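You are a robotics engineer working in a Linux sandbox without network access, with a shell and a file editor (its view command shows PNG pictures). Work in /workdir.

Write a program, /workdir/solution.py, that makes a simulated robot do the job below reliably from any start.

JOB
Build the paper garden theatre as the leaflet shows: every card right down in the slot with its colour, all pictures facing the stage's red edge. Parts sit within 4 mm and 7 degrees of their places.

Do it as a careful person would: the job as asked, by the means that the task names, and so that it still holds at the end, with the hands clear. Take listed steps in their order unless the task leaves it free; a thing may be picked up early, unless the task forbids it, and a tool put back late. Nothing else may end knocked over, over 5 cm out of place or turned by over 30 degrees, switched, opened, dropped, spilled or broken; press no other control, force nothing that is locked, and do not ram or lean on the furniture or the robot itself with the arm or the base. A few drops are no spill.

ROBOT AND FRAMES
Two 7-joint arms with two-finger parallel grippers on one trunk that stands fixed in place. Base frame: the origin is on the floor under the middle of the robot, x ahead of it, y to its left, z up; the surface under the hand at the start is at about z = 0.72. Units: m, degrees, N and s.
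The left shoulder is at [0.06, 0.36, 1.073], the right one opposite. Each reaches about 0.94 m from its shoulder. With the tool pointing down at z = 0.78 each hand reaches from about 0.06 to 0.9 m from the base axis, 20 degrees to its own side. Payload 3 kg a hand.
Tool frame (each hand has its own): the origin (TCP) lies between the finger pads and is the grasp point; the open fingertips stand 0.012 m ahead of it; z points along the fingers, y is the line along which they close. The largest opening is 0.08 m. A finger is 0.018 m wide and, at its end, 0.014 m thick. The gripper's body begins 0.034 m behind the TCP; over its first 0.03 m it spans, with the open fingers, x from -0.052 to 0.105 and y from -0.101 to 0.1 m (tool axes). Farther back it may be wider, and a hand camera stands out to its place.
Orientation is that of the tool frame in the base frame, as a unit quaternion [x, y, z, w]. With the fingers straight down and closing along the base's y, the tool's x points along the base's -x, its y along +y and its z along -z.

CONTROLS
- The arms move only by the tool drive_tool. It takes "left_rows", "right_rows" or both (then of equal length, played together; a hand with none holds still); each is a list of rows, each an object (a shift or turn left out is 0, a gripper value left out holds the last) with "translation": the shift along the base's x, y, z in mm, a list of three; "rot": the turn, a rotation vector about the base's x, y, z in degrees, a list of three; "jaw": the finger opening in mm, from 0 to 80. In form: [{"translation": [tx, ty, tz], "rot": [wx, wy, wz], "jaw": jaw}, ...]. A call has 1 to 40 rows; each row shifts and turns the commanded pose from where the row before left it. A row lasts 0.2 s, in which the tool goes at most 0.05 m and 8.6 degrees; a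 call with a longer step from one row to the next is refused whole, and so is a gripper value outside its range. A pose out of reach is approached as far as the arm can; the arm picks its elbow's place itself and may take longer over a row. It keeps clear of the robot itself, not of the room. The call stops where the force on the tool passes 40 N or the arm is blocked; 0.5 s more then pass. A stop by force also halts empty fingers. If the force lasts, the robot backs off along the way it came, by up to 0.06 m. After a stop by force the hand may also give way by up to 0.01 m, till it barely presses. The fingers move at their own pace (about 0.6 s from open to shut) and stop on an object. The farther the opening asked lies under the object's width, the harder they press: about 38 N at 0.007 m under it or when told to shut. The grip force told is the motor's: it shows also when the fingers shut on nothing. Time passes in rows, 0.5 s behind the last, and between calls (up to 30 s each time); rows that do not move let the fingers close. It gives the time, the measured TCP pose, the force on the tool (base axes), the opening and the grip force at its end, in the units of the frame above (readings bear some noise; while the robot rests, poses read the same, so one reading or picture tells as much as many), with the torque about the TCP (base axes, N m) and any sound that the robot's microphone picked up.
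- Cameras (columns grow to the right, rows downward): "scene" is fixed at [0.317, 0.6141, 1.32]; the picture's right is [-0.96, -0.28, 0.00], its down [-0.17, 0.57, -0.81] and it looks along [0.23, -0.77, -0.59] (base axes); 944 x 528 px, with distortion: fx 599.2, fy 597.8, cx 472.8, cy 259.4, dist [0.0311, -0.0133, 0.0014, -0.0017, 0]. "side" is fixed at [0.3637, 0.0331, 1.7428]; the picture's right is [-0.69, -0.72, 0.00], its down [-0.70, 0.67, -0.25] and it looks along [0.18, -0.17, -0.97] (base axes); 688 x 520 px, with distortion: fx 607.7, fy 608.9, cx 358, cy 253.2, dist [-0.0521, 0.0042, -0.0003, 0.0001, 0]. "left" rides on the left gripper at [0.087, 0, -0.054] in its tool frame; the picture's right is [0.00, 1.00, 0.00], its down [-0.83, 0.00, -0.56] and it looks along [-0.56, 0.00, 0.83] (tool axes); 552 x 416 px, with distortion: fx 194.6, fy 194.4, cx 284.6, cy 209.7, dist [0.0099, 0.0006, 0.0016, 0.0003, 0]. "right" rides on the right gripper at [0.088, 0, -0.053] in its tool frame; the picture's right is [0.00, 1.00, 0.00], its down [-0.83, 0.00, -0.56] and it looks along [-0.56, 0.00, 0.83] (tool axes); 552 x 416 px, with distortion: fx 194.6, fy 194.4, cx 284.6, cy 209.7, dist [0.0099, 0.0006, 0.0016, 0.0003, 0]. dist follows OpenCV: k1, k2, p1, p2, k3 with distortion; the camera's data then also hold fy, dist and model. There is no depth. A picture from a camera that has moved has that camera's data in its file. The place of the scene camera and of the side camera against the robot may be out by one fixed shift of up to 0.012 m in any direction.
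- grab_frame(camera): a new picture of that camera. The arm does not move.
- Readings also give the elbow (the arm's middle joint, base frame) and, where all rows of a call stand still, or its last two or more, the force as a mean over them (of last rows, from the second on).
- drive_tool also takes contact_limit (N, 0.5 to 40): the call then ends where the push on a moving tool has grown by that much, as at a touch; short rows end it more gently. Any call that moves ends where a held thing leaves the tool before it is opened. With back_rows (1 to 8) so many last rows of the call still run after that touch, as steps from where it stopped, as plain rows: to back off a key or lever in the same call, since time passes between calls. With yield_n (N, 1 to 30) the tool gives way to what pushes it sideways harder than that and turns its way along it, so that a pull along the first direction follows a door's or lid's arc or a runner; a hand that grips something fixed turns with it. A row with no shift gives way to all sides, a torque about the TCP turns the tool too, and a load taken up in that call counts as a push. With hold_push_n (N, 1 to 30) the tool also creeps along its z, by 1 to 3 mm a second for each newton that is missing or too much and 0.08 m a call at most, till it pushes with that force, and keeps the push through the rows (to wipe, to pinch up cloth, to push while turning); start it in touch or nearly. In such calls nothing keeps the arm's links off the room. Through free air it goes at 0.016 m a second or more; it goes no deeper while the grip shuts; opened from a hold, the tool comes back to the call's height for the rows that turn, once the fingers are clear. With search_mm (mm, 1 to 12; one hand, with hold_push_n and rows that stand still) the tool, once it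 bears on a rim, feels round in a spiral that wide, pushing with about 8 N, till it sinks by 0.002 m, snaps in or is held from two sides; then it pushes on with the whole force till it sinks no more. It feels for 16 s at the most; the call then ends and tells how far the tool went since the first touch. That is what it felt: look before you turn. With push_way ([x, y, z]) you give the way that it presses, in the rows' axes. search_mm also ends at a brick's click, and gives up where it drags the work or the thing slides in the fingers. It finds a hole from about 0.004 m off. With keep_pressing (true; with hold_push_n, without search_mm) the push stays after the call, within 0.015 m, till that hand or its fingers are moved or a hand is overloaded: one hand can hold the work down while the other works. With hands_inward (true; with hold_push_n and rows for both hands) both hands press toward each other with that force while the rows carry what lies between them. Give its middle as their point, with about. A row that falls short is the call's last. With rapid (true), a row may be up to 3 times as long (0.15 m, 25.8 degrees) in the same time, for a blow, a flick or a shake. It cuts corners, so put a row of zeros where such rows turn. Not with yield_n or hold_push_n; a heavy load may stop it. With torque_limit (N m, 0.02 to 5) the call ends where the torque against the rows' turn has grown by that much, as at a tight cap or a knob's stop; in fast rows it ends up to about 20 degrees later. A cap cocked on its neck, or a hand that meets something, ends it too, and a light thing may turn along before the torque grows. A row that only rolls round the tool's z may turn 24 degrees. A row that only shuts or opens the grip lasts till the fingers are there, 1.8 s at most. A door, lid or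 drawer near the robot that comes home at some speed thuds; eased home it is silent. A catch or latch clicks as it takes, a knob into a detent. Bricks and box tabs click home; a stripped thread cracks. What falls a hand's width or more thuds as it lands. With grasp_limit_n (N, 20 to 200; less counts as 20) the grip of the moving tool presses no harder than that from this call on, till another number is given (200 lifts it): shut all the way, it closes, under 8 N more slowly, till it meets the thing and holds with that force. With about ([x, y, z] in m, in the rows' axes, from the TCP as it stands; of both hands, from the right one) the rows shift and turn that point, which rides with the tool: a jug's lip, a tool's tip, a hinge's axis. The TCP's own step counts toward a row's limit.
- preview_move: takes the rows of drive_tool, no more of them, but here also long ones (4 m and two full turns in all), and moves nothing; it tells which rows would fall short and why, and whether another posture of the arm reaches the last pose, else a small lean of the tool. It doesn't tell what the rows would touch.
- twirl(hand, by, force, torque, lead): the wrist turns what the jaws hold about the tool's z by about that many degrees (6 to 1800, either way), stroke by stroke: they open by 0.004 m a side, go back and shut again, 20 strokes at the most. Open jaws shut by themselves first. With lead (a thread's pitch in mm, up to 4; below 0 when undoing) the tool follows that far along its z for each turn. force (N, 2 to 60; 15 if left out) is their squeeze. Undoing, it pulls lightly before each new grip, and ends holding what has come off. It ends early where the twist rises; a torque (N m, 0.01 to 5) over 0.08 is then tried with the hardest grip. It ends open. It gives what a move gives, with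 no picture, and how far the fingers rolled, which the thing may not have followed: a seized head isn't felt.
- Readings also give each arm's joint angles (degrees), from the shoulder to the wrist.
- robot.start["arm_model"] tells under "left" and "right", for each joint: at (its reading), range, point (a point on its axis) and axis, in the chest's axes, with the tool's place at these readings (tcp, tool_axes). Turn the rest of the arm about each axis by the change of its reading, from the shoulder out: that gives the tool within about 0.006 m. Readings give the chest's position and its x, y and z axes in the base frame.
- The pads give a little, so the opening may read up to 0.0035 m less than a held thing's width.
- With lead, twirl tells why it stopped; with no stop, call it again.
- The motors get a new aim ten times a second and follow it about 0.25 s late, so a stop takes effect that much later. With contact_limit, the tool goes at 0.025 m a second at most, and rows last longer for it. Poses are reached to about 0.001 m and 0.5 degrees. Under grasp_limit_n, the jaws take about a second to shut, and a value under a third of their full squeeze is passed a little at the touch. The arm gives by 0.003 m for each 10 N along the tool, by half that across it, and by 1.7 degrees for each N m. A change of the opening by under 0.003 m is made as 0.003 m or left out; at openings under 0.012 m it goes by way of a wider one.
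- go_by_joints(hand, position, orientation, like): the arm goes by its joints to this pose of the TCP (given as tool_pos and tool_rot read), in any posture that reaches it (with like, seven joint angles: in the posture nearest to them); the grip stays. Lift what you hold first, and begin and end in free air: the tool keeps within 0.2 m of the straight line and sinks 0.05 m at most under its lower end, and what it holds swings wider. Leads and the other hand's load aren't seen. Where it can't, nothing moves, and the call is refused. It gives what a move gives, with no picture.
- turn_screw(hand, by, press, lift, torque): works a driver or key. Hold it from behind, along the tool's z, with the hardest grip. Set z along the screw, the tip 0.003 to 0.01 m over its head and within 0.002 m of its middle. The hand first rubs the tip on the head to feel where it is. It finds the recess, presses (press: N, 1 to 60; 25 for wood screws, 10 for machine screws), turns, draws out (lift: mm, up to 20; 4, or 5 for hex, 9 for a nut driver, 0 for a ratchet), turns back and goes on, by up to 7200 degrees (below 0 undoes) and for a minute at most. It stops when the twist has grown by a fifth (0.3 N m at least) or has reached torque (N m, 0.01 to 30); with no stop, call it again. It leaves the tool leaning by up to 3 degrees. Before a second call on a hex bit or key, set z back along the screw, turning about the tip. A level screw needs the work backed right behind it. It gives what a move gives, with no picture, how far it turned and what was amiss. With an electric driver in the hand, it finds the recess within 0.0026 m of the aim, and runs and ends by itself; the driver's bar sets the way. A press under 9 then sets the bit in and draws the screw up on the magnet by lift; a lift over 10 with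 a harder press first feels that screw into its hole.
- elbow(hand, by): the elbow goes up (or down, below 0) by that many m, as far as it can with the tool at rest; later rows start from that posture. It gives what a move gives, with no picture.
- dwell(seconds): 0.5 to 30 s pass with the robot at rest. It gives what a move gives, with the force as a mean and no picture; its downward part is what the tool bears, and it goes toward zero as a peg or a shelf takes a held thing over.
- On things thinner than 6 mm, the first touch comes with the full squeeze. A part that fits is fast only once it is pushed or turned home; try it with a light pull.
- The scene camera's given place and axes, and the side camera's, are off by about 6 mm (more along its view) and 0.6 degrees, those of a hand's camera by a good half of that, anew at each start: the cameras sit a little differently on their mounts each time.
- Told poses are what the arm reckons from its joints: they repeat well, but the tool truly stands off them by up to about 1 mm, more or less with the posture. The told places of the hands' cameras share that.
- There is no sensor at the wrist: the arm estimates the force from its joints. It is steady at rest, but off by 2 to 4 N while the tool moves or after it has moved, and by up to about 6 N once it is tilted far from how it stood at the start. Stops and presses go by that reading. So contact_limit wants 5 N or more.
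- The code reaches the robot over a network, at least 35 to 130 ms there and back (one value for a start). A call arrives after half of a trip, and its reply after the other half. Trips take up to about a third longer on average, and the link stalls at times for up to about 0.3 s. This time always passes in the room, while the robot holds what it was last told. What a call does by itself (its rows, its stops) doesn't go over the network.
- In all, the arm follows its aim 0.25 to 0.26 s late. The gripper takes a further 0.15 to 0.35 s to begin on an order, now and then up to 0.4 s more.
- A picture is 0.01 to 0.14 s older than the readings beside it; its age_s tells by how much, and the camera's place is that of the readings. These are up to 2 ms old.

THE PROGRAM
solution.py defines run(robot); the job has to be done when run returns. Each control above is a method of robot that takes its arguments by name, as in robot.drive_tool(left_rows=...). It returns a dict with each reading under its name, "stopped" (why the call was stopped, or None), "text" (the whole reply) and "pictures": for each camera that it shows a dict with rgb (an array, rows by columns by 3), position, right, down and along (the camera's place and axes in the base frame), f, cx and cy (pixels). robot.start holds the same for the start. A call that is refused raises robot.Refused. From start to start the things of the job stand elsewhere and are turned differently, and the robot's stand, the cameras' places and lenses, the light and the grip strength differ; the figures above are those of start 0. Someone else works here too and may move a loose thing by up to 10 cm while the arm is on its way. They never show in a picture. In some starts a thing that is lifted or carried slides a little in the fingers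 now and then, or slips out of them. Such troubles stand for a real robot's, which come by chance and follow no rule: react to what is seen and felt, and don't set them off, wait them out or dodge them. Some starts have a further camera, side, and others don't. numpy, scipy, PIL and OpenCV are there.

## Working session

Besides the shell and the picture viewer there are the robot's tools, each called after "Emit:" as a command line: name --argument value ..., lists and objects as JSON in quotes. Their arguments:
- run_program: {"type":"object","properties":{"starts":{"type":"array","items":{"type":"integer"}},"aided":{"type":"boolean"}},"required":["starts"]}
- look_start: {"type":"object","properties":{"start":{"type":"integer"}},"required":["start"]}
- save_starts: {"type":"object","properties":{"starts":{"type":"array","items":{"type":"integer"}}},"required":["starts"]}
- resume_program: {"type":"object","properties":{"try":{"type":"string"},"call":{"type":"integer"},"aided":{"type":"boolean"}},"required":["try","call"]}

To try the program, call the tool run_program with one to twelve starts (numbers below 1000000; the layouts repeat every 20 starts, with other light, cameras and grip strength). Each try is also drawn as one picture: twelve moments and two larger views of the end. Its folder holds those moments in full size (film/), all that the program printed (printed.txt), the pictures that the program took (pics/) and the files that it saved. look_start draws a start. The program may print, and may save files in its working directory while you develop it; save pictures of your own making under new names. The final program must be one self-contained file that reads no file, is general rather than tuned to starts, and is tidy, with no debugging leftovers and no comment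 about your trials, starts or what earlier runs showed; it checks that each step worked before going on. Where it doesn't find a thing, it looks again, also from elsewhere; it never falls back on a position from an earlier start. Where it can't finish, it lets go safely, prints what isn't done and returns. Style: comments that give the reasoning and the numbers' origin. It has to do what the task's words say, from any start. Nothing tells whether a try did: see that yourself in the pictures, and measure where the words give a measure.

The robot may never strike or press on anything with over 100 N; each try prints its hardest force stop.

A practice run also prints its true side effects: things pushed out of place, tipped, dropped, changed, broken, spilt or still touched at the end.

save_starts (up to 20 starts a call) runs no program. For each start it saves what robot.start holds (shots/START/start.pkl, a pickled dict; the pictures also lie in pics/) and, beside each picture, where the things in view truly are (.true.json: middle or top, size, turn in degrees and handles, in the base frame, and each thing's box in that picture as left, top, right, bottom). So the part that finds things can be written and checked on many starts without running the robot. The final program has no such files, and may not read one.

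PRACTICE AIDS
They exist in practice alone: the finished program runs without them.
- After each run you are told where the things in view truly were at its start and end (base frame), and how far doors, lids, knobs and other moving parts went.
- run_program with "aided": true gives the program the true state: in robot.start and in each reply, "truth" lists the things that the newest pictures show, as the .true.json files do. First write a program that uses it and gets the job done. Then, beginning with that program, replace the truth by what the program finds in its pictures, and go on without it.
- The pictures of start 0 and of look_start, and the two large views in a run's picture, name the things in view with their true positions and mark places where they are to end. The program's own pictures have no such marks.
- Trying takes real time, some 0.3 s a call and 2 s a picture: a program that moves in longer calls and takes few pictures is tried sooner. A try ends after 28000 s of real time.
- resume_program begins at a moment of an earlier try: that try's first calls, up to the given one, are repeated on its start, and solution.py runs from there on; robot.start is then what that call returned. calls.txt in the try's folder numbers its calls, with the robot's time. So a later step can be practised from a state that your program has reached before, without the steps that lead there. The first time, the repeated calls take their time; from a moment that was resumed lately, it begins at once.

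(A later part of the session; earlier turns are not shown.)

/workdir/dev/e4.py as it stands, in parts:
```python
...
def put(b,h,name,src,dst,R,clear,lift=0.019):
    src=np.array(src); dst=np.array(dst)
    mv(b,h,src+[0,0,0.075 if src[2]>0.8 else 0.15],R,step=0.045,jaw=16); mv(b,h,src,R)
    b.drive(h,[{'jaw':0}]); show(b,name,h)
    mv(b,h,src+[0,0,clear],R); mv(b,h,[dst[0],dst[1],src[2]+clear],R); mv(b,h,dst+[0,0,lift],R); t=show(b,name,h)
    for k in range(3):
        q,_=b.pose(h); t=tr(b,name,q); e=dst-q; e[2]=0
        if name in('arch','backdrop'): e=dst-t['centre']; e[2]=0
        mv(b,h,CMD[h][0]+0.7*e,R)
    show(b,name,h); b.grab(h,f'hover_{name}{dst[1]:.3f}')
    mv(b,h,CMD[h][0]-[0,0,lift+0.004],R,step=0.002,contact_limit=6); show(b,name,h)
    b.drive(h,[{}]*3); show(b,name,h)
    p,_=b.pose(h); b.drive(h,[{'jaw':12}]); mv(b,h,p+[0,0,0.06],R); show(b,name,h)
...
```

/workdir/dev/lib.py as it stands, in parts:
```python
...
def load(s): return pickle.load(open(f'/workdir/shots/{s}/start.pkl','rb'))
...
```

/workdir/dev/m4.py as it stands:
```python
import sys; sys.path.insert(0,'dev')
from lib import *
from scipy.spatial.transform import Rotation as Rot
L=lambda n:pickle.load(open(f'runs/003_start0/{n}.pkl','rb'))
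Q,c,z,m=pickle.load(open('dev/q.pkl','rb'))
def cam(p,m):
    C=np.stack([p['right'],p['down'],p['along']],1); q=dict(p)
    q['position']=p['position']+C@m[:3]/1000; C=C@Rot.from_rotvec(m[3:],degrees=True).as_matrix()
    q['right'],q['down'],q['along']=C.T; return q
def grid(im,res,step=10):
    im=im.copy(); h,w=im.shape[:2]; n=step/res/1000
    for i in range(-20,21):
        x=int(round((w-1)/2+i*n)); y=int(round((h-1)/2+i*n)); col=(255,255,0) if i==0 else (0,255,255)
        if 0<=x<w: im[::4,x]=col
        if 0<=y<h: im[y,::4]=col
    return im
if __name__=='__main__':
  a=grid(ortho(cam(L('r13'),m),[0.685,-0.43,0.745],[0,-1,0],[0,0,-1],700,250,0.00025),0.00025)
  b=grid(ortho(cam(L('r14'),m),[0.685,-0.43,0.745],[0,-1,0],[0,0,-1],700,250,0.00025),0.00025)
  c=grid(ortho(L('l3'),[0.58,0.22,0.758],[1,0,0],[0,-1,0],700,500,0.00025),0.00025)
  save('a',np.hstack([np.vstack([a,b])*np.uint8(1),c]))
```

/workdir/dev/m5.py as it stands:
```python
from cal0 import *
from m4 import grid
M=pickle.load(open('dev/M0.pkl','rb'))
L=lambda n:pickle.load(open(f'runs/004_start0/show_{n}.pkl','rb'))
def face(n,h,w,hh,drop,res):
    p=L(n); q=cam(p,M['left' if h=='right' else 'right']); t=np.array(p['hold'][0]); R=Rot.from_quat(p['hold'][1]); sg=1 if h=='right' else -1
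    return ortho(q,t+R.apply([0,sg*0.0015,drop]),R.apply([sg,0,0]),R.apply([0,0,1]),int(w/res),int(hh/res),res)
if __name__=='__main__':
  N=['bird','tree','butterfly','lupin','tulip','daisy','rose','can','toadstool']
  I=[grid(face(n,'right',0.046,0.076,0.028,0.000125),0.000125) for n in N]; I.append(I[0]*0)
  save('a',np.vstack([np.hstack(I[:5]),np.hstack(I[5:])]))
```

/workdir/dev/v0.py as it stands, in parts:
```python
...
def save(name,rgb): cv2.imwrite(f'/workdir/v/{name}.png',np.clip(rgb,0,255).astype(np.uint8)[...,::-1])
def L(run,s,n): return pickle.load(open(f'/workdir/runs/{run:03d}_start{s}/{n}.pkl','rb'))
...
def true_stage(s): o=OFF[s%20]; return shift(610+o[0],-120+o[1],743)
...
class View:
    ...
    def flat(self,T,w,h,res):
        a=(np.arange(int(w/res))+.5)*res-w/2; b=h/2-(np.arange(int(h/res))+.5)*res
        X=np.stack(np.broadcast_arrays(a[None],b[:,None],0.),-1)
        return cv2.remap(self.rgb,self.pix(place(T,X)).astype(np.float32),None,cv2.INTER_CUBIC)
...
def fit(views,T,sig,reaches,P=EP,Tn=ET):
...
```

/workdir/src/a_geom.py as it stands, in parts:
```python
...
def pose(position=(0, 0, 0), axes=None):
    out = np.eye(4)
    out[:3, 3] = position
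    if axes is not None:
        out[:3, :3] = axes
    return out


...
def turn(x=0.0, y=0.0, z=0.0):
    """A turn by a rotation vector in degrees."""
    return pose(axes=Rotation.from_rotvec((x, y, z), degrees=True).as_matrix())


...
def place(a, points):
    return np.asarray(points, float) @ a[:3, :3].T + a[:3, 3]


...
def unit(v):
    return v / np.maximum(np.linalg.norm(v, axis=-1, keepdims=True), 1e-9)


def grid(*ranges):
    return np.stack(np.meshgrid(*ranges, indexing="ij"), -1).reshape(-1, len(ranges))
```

View /workdir/v/a.png

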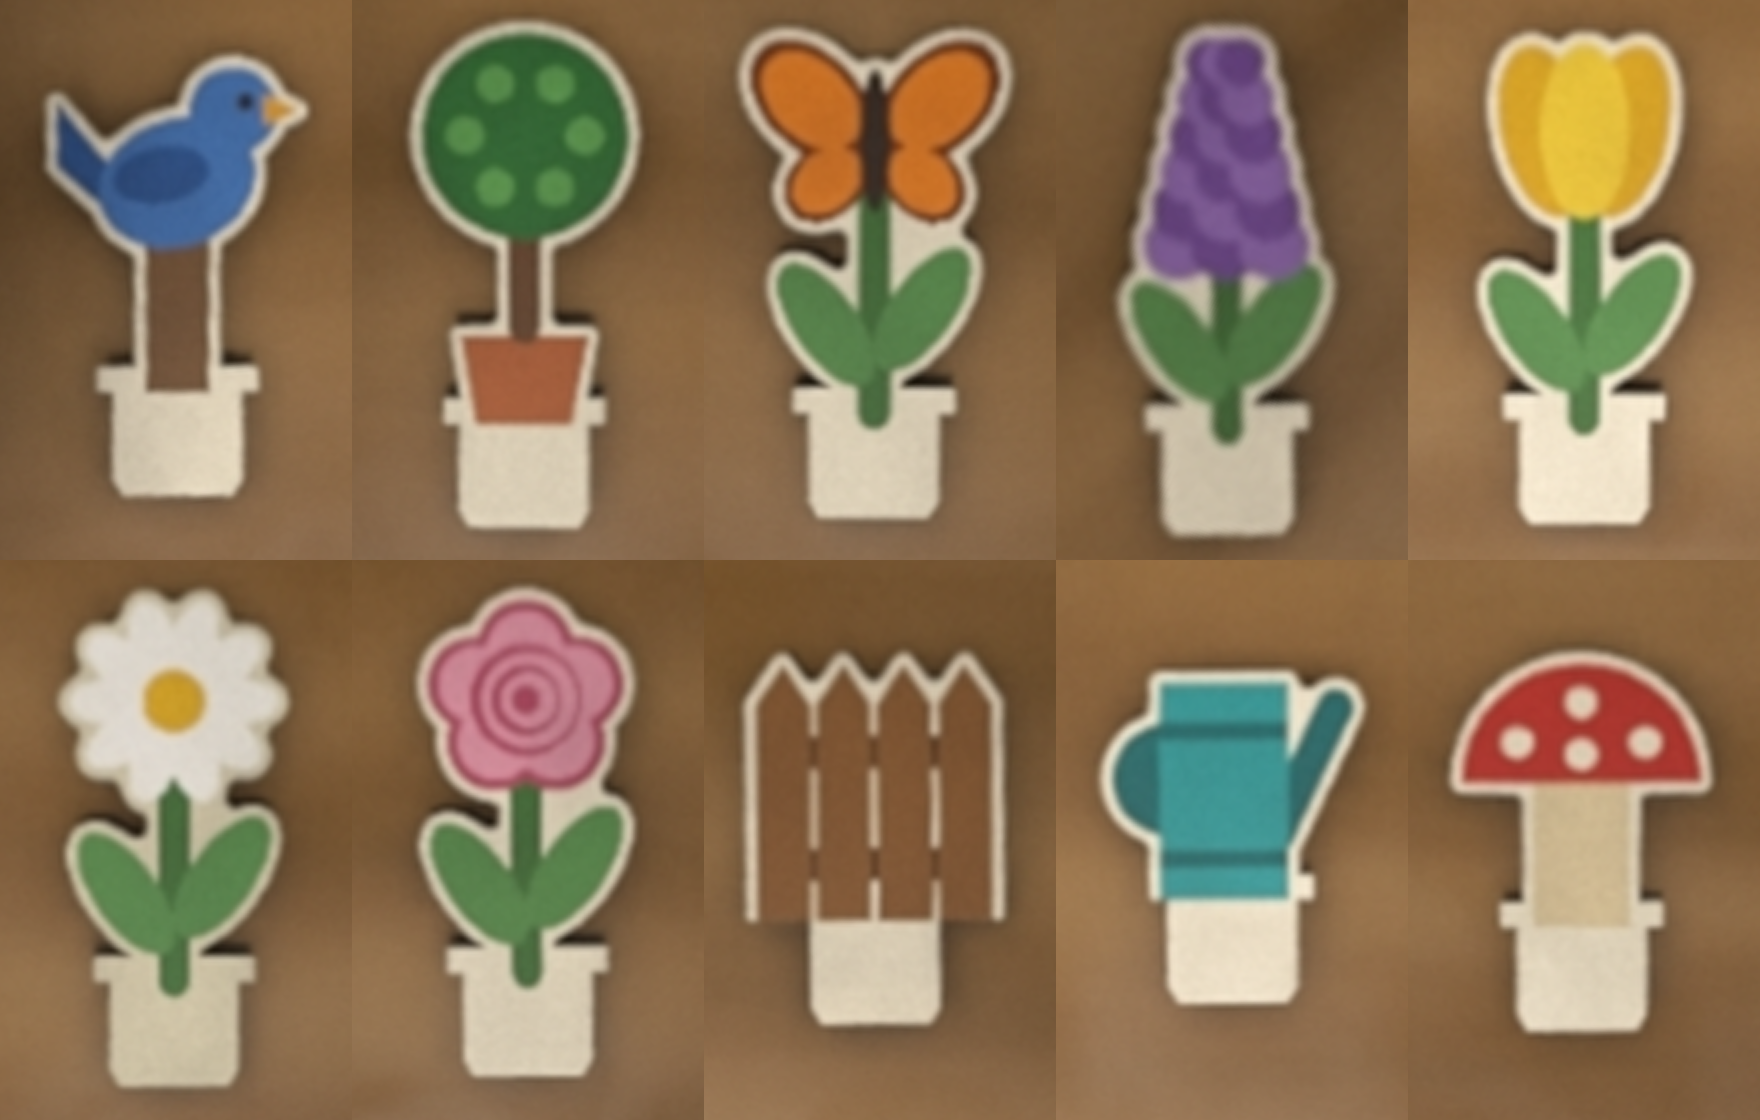

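```bash
cd /workdir; cat > src/b_kit.py <<'EOF'


# ---------------------------------------------------------------------------
# The kit. Sizes and colours are the printed kit's own, measured on its cards.
# A card's frame: x to the right as its picture is seen, y up from its foot,
# z out of the picture. The stage's frame: origin on its top in the middle of
# the third long slot, x away from the red edge, z up.
# ---------------------------------------------------------------------------

CARD = 3.0            # thickness of every card
TAB = 13.0            # the tab that goes into a slot
STAGE_HEIGHT = 17.0   # the stage's top over the board
BOARD = 6.0           # the board's top over the table
RASTER = 4            # cells per mm of a drawn shape

CREAM, WOOD, LAWN = (235, 226, 204), (190, 146, 94), (160, 190, 130)
LEAF, BARK = (88, 140, 78), (116, 80, 58)


def oval(x, y, a, b=None, angle=0.0, start=0.0, end=360.0):
    t = np.radians(np.linspace(start, end, 33))
    points = np.c_[a * np.cos(t), (b or a) * np.sin(t), 0 * t]
    return place(turn(z=angle), points)[:, :2] + (x, y)


def box(x0, x1, y0, y1):
    return np.array([(x0, y0), (x1, y0), (x1, y1), (x0, y1)], float)


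def mirrored(half):
    half = np.array(half, float)
    return np.vstack([half, half[::-1] * (-1, 1)])


def petals(y, count, first, ring, a, b):
    angles = first + np.arange(count) * 360 / count
    return [oval(ring * np.cos(np.radians(t)), y + ring * np.sin(np.radians(t)), a, b, t)
            for t in angles]


def notch(x, y, depth, mouth):
    """A 3.6 mm cut with a chamfered mouth; depth above 0 cuts upward."""
    way, lip = np.sign(depth), mouth / 2 - 1.8
    return mirrored([(mouth / 2, -way), (mouth / 2, 0), (1.8, way * lip), (1.8, depth)]) + (x, y)


def along_edge(ring, spacing):
    """Evenly spaced points on a closed line, and its direction at each."""
    ring = np.vstack([ring, ring[:1]])
    run = np.r_[0, np.cumsum(np.linalg.norm(np.diff(ring, axis=0), axis=1))]
    count = max(int(run[-1] / spacing), 4)
    at = (np.arange(count) + 0.5) * run[-1] / count
    sides = np.minimum(np.searchsorted(run, at), len(ring) - 1)
    points = np.c_[np.interp(at, run, ring[:, 0]), np.interp(at, run, ring[:, 1])]
    return points, unit(ring[sides] - ring[sides - 1])


def chroma(rgb):
    """Colour without brightness: red against green, yellow against blue."""
    r, g, b = np.moveaxis(np.log(np.asarray(rgb, np.float32) + 12), -1, 0)
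    return np.stack([r - g, (r + g) / 2 - b], -1)


class Shape:
    """A flat shape of some thickness, with a picture on its +z face."""

    def __init__(self, plain, cuts=(), paint=(), border=0.0, lines=(), colour=CREAM,
                 back=CREAM, faces=(-CARD / 2, CARD / 2)):
        self.faces, self.back = faces, chroma(back)
        self.corner = np.vstack(list(plain) + [s for _, art in paint for s in art]).min(0) - 12
        size = self.cell(np.vstack(list(plain) + [s for _, art in paint for s in art]).max(0) + 12)
        solid = np.zeros(size[::-1].astype(int), np.uint8)
        picture = np.full(solid.shape + (3,), colour, np.uint8)
        for ink, art in paint:
            self.fill(picture, art, ink)
            self.fill(solid, art, 1)
        # A small card is cut out round its figure, leaving a border, above the tab.
        solid = np.uint8(cv2.distanceTransform(1 - solid, cv2.DIST_L2, 5) < border * RASTER)
        solid[:int(self.cell((0, TAB))[1] + 0.5)] = 0
        self.fill(solid, plain, 1)
        cv2.drawContours(solid, cv2.findContours(solid, cv2.RETR_EXTERNAL, 1)[0], -1, 1, -1)
        self.fill(solid, cuts, 0)
        self.rings = [(cv2.approxPolyDP(ring, 1.0, True)[:, 0] + 0.5) / RASTER + self.corner
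                      for ring in cv2.findContours(solid, cv2.RETR_LIST, 1)[0]]
        self.distance = (cv2.distanceTransform(1 - solid, cv2.DIST_L2, 5)
                         - cv2.distanceTransform(solid, cv2.DIST_L2, 5)) / RASTER
        self.low, self.high = np.vstack(self.rings).min(0), np.vstack(self.rings).max(0)
        self.middle = np.r_[(self.low + self.high) / 2, np.mean(faces)]
        self.span = np.linalg.norm(self.high - self.low)
        self.lines = list(lines)
        self.edges = {"coarse": self.edge_points(self.span / 16),
                      "fine": self.edge_points(min(self.span / 45, 3.0))}
        spots = self.inner_points(np.sqrt(solid.sum() / 45) / RASTER, 1.0)
        cells = self.cell(spots).astype(int)
        self.spots, self.colours = spots, chroma(picture[cells[:, 1], cells[:, 0]])
        # Points on the surface, for clearances.
        skin = np.vstack([along_edge(ring, 4.0)[0] for ring in self.rings]
                         + [self.inner_points(7.0, 2.0)])
        levels = np.linspace(*faces, 2 + int((faces[1] - faces[0]) / 8))
        self.skin = np.vstack([np.c_[skin, np.full(len(skin), z)] for z in levels])

    def cell(self, points):
        return (np.asarray(points) - self.corner) * RASTER

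    def fill(self, image, polygons, value):
        for polygon in polygons:
            cv2.fillPoly(image, [np.round(16 * (self.cell(polygon) - 0.5)).astype(np.int32)],
                         value, shift=4)

    def outside(self, points):
        """Distance of points from the outline, in its plane; below 0 inside."""
        cells = self.cell(points[..., :2])
        near = np.clip(cells, 0, np.array(self.distance.shape[::-1]) - 1)
        return (self.distance[near[..., 1].astype(int), near[..., 0].astype(int)]
                + np.linalg.norm(cells - near, axis=-1) / RASTER)

    def gap(self, points):
        """Distance of points from the solid."""
        return np.maximum(self.outside(points), np.maximum(self.faces[0] - points[..., 2],
                                                           points[..., 2] - self.faces[1]))

    def inner_points(self, spacing, margin):
        points = grid(*(np.arange(a + spacing / 2, b, spacing) for a, b in zip(self.low, self.high)))
        return points[self.outside(points) < -margin]

    def edge_points(self, spacing):
        """Points and directions of the cut edge and of printed lines, and which are printed."""
        walks = [along_edge(ring, spacing) for ring in self.rings + self.lines]
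        printed = [np.full(len(w[0]), i >= len(self.rings)) for i, w in enumerate(walks)]
        return (np.vstack([w[0] for w in walks]), np.vstack([w[1] for w in walks]),
                np.concatenate(printed))


def figure(*paint):
    foot = mirrored([(6.8, 0), (8, 2), (8, TAB), (10, TAB), (10, TAB + 3)])
    return Shape([foot], paint=paint, border=1.5)


def flower(*head):
    stalk = [box(-1.9, 1.9, 12, 40), oval(-6.1, 24.6, 9.3, 4, -56), oval(6.1, 26, 9.6, 4, 56)]
    return figure((LEAF, stalk), *head)


def wide_card(colour, window=None, paint=()):
    outline = mirrored([(58.5, 0), (60, 2.5), (60, TAB), (72, TAB), (72, 113)])
    cuts = [notch(x, 113, -8, 7) for x in (-56, 56)]
    if window:
        half, top = window
        cuts.append(np.vstack([[(-half, 20), (half, 20)], oval(0, 62, half, top - 62, end=180)]))
    return Shape([outline], cuts, paint, colour=colour)


def comb():
    cuts = [notch(x, 0, 11, 12) for x in range(-60, 61, 30)] + [notch(x, 32, -8, 7) for x in (-69, 69)]
    return Shape([box(-76, 76, 0, 32)], cuts, colour=(135, 55, 65), back=(135, 55, 65))


def block(x0, x1, y0, y1, z0, z1):
    return Shape([box(x0, x1, y0, y1)], faces=(z0, z1))


# A card that stands on the stage's top with its picture toward the red edge.
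UPRIGHT = pose(axes=[[0, 0, -1], [-1, 0, 0], [0, 1, 0]])


class Thing:
    """A shape and where it is; for a part also where it belongs."""

    def __init__(self, name, shape, seat=None, entry=TAB, where=None):
        self.name, self.shape, self.pose = name, shape, where
        self.seat = seat      # its place in the stage's frame
        self.entry = entry    # how far it sinks from the first touch to its seat


def kit_parts():
    """The parts in the leaflet's order; each slot is the one with the part's colour."""
    cards = [
        ("bird", 45, -17, figure(
            (BARK, [box(-3.9, 3.9, TAB, 32)]),
            ((66, 108, 175), [oval(0, 39, 9.9, 7.9, 15), oval(6.9, 48, 5.3),
                              [(-15, 49), (-15, 41.7), (-9.4, 37), (-8.7, 42.4)]]),
            ((228, 158, 60), [[(10.6, 50), (14.7, 48.4), (10.6, 46.5)]]))),
        ("tree", 45, 16, figure(
            ((176, 98, 62), [mirrored([(6, TAB), (7.9, 24)])]),
            (BARK, [box(-1.8, 1.8, 24, 38)]),
            ((58, 112, 58), [oval(0, 49.1, 12.8)]))),
        ("butterfly", 15, -26, flower(
            ((214, 116, 42), [oval(s * 8.4, 52.8, 8, 5.7, s * 45) for s in (-1, 1)]
             + [oval(s * 6.2, 42, 5.2, 4.2, -s * 45) for s in (-1, 1)]),
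            ((62, 46, 38), [oval(0, 47.3, 1.7, 8.8)]))),
        ("lupin", 15, 27, flower(
            ((128, 88, 160), [mirrored([(8, 32), (10.2, 36), (4.6, 60.5), (3, 62)])]))),
        ("tulip", -15, -36, flower(
            ((218, 176, 50), [oval(s * 5.1, 49.4, 5.5, 10.8, -s * 12) for s in (-1, 0, 1)]))),
        ("daisy", -15, 36, flower(
            ((240, 238, 232), petals(48.2, 10, 0, 7.5, 5.5, 2.9)),
            ((218, 170, 45), [oval(0, 48.2, 3.9)]))),
        ("watering can", -78, -50, figure(
            ((62, 150, 150), [box(-9, 7, TAB, 40), oval(-9, 28.2, 6.1, 6.7), oval(13, 37.2, 2.2),
                              [(7, 19.5), (15, 36.3), (11, 38), (7, 28)]]))),
        ("toadstool", -78, 45, figure(
            ((218, 200, 156), [box(-6, 6, TAB, 32)]),
            ((182, 56, 50), [oval(0, 31.2, 15, end=180)]))),
        ("rose", -45, -41, flower(
            ((212, 126, 148), petals(47.2, 5, 90, 6.7, 5.8, 5.8) + [oval(0, 47.2, 5)]))),
        ("gate", -45, 0, figure(
            ((140, 94, 58), [mirrored([(3.3, TAB), (3.3, 40), (0, 44.6)]) + (x, 0)
                             for x in (-11.4, -3.8, 3.8, 11.4)]))),
        ("backdrop", 60, 0, wide_card((165, 198, 222), paint=[
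            ((140, 180, 105), [box(-72, 72, 0, 54)])])),
        ("green arch", 30, 0, wide_card((140, 185, 120), (37, 87))),
        ("yellow arch", 0, 0, wide_card((232, 208, 110), (44, 91))),
        ("purple arch", -30, 0, wide_card((180, 152, 205), (52, 94))),
        ("pink arch", -60, 0, wide_card((235, 160, 175), (59, 98))),
    ]
    parts = [Thing(name, shape, shift(x, y, -TAB) @ UPRIGHT) for name, x, y, shape in cards]
    # The wide cards stand 100 mm over the stage. A comb's 11 mm notches go into
    # their 8 mm ones, and the sign's 8 mm notches into the combs' 8 mm ones.
    for name, y in (("right comb", -56), ("left comb", 56)):
        parts.append(Thing(name, comb(), shift(0, y, 80.5) @ turn(z=90) @ UPRIGHT, entry=19.5))
    sign = Shape([box(-69, 69, 0, 22), oval(0, 22, 50, 18, end=180)],
                 [notch(x, 0, 8, 7) for x in (-56, 56)],
                 [((215, 110, 125), [oval(x, 13, 7) for x in (-39, 39)] + [oval(0, 29, 5)])],
                 lines=[oval(x, 13, 7) for x in (-39, 39)])
    return parts + [Thing("sign", sign, shift(-69, 0, 96.5) @ UPRIGHT, entry=16.0)]


def stage_shape(parts):
    """The stage with its coloured dots, which lie symmetric and so measure best."""
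    dots = []
    for part in parts:
        x, y = part.seat[:2, 3]
        if part.entry == TAB and part.shape.span > 100:
            dots += [oval(x, -71, 5.3), oval(x, 71, 5.3)]
        elif part.entry == TAB:
            dots.append(oval(x - 8, y, 4.2))
    return Shape([box(-95, 75, -80, 80)], lines=dots, colour=LAWN, faces=(-STAGE_HEIGHT, 0))
EOF
cat > dev/t3.py <<'EOF'
import sys,pickle,time; sys.path.insert(0,'dev')
import v0
from v0 import save,L
for f in ('a_geom','b_kit'): exec(open(f'src/{f}.py').read())
t=time.time(); parts=kit_parts(); st=stage_shape(parts); print(time.time()-t)
F=pickle.load(open('dev/flat.pkl','rb'))
def draw(im,sh,w,h,res,c):
    im=im.copy()
    for r in sh.rings+sh.lines: cv2.polylines(im,[np.int32(8*np.c_[(r[:,0]-c[0]+w/2)/res,(h/2-(r[:,1]-c[1]))/res])],True,(0,255,255),1,shift=3)
    return im
I=[]
for p in parts[:10]+parts[-1:]:
    n={'watering can':'can'}.get(p.name,p.name); v=v0.View(L(8,12,'flat_'+n)); _,v.pose,_,_,T=F[n]
    P,Tn,_=p.shape.edges['fine']; P=np.c_[P,0*P[:,0]]; Tn=np.c_[Tn,0*P[:,0]]
    T=T@shift(0,-p.shape.middle[1],0)
    if n=='sign': break
    T,C,e=v0.fit([v],T,[5,5,.5,.1,.1,5],(10,8,8,6,6,6),P,Tn)
    print(p.name,p.shape.low,p.shape.high,len(P),len(p.shape.edges['coarse'][0]),len(p.shape.spots),len(p.shape.skin))
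    I.append(draw(v.flat(T@shift(0,32,0),40,70,.14),p.shape,40,70,.14,(0,32)))
A=np.vstack([np.hstack(I[:5]),np.hstack(I[5:])])
from m5 import face
J=[draw(face(n,'left',0.16,0.125,0.052,0.00045),p.shape,160,125,.45,(0,57)) for n,p in zip(['arch30','arch0','arch-30','arch-60'],parts[11:15])]
K=[draw(face('comb-57','left',0.2,0.05,0.012,0.00028),parts[15].shape,200,50,.28,(-3.5,16)),draw(face('sign','right',0.2,0.05,0.016,0.00028),parts[17].shape,200,50,.28,(0,21))]
pad=lambda a:np.pad(a,((0,0),(0,1430-a.shape[1]),(0,0)))
save('a',np.vstack([pad(A),pad(np.hstack(J)),pad(np.hstack(K))]))
EOF
python3 dev/t3.py
```

```text
0.1194448471069336
bird [-16.12   0.12] [15.88 54.62] 126 44 37 114
tree [-13.93   0.12] [13.82 63.12] 121 43 39 128
butterfly [-16.47   0.12] [16.53 61.12] 155 55 34 158
lupin [-13.39   0.12] [13.61 63.38] 115 40 39 126
tulip [-13.39   0.12] [13.61 61.38] 145 51 41 138
daisy [-14.12   0.12] [14.38 61.88] 150 53 40 146
watering can [-16.23   0.12] [16.52 41.38] 121 43 38 102
toadstool [-16.12   0.12] [16.38 47.38] 120 42 38 98
rose [-13.39   0.12] [13.61 60.88] 145 51 38 142
gate [-15.82   0.12] [15.93 45.88] 129 45 37 118
```

View /workdir/v/a.png

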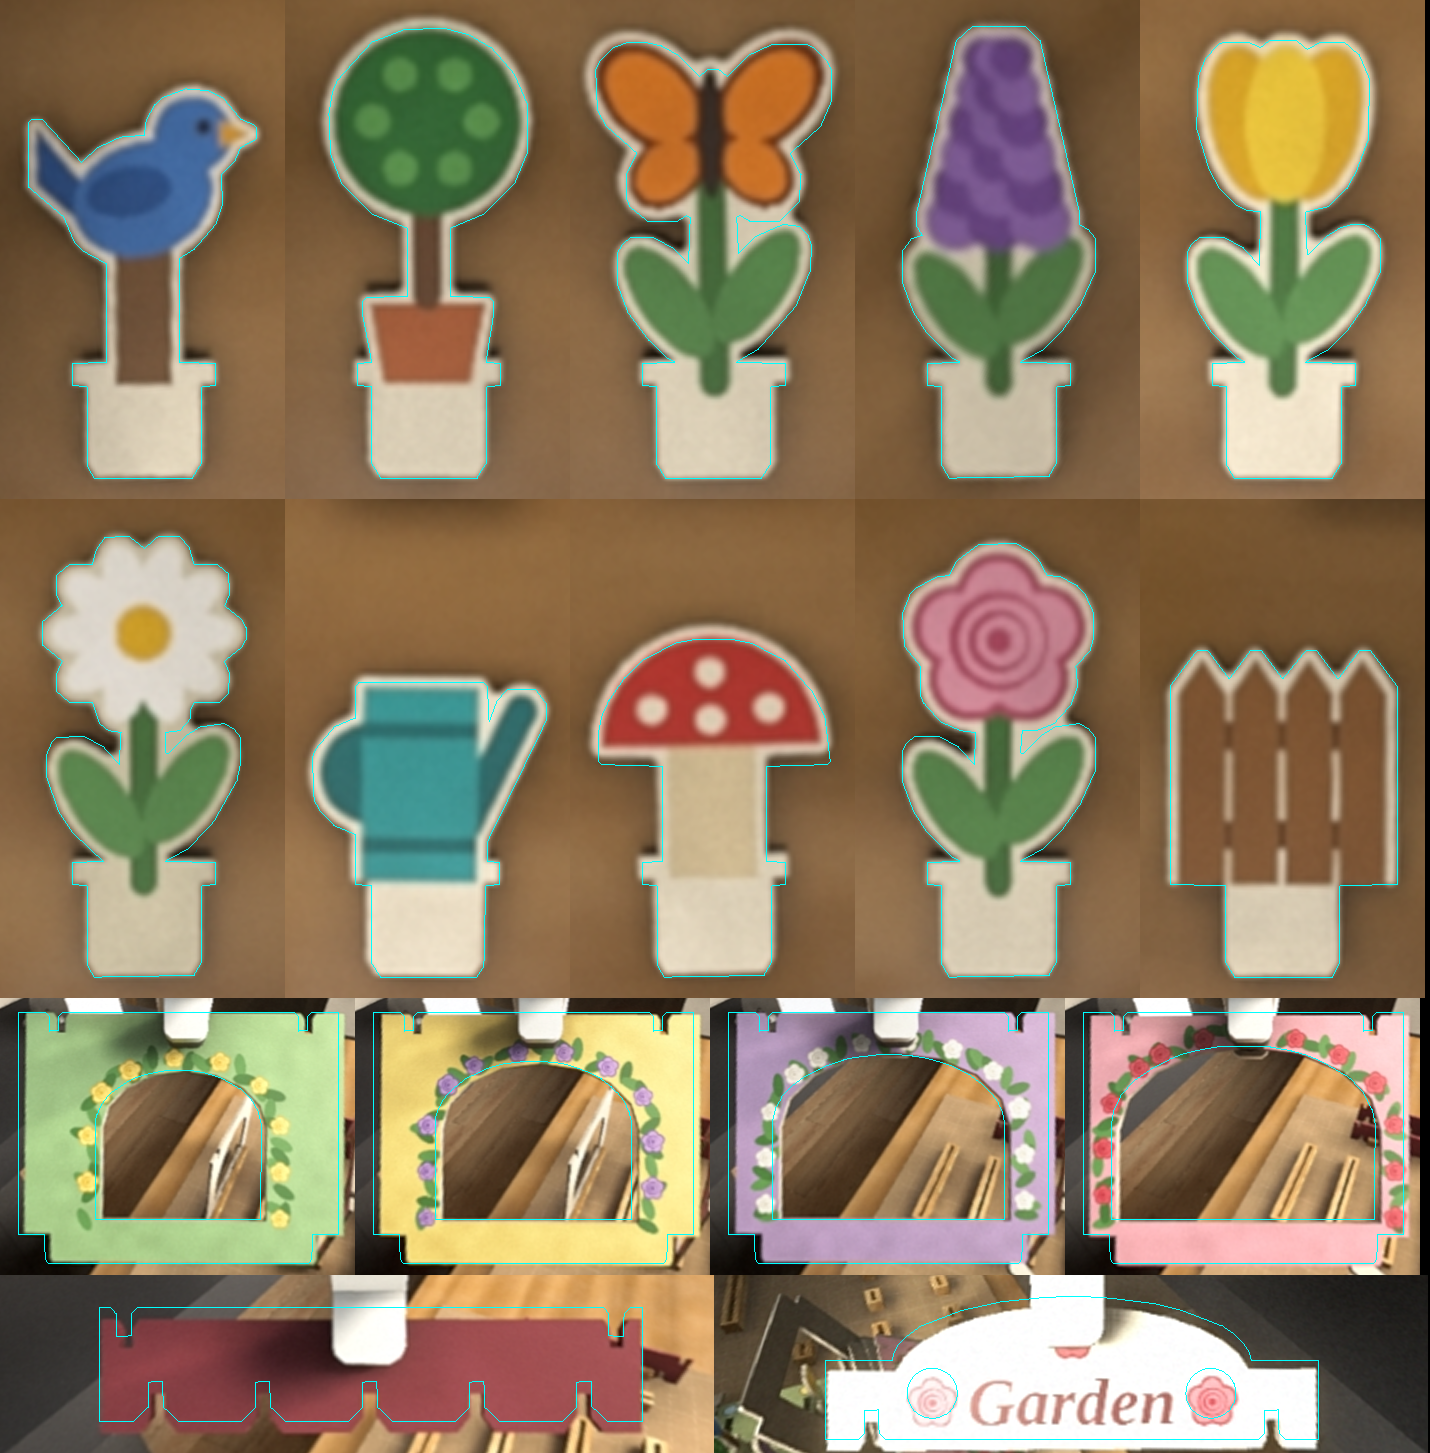

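```bash
cd /workdir; cat > dev/t4.py <<'EOF'
import sys; sys.path.insert(0,'dev')
from v0 import *
M7=pickle.load(open('dev/M7.pkl','rb'))
def gridded(v,T,w,h,res,st=10):
    im=np.clip(v.flat(T,w,h,res)*1.5,0,255).astype(np.uint8)
    for k in range(-60,60):
        x=int((w/2+k*st)/res); y=int((h/2+k*st)/res); c=(255,255,0) if k==0 else (0,255,255)
        if 0<=x<im.shape[1]: im[::5,x]=c
        if 0<=y<im.shape[0]: im[y,::5]=c
    return im
S=true_stage(8)
v=View(L(7,8,'own_tulip'),M7[8,'right']); w=View(L(7,8,'watch_tulip'),M7[8,'left']); p=View(L(7,8,'pre0_tulip'),M7[8,'right'])
U=pose(axes=[[0,0,-1],[-1,0,0],[0,1,0]])
a=gridded(p,S@shift(-70,-140,-7),70,70,.2)
b=gridded(w,S@shift(-152,-208,-7)@U,70,70,.2)
c=gridded(v,S@shift(-10,-85,-7),70,70,.2)
d=gridded(w,S@shift(-158,140,-7)@U,70,70,.2)
o=View(L(7,54,'cal_right6'),M7[54,'right']); o2=View(L(7,8,'scanl3'),M7[8,'left']); o3=View(L(7,54,'over'),M7[54,'right'])
e=gridded(o3,true_stage(54)@shift(0,0,-17)@turn(z=-90),1000,450,1000/1400,50)
f=gridded(o2,S@shift(-30,330,-17)@turn(z=-90),300,400,1,50)
g=gridded(o2,S@shift(-30,330,-7)@turn(z=-90),150,200,.5,10)
r=View(L(7,8,'cal_right0'),M7[8,'right'])
h=gridded(r,S@shift(0,0,-7)@turn(z=-90),240,240,.6,10)
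k=gridded(View(L(7,8,'cal_left0'),M7[8,'left']),S@shift(0,0,-7)@turn(z=-90),240,240,.6,10)
save('a',np.vstack([np.hstack([a,b,c,d]),e[:,:1400],np.hstack([f,g,h,k])]))
EOF
python3 dev/t4.py
```

```text
(no output)
```

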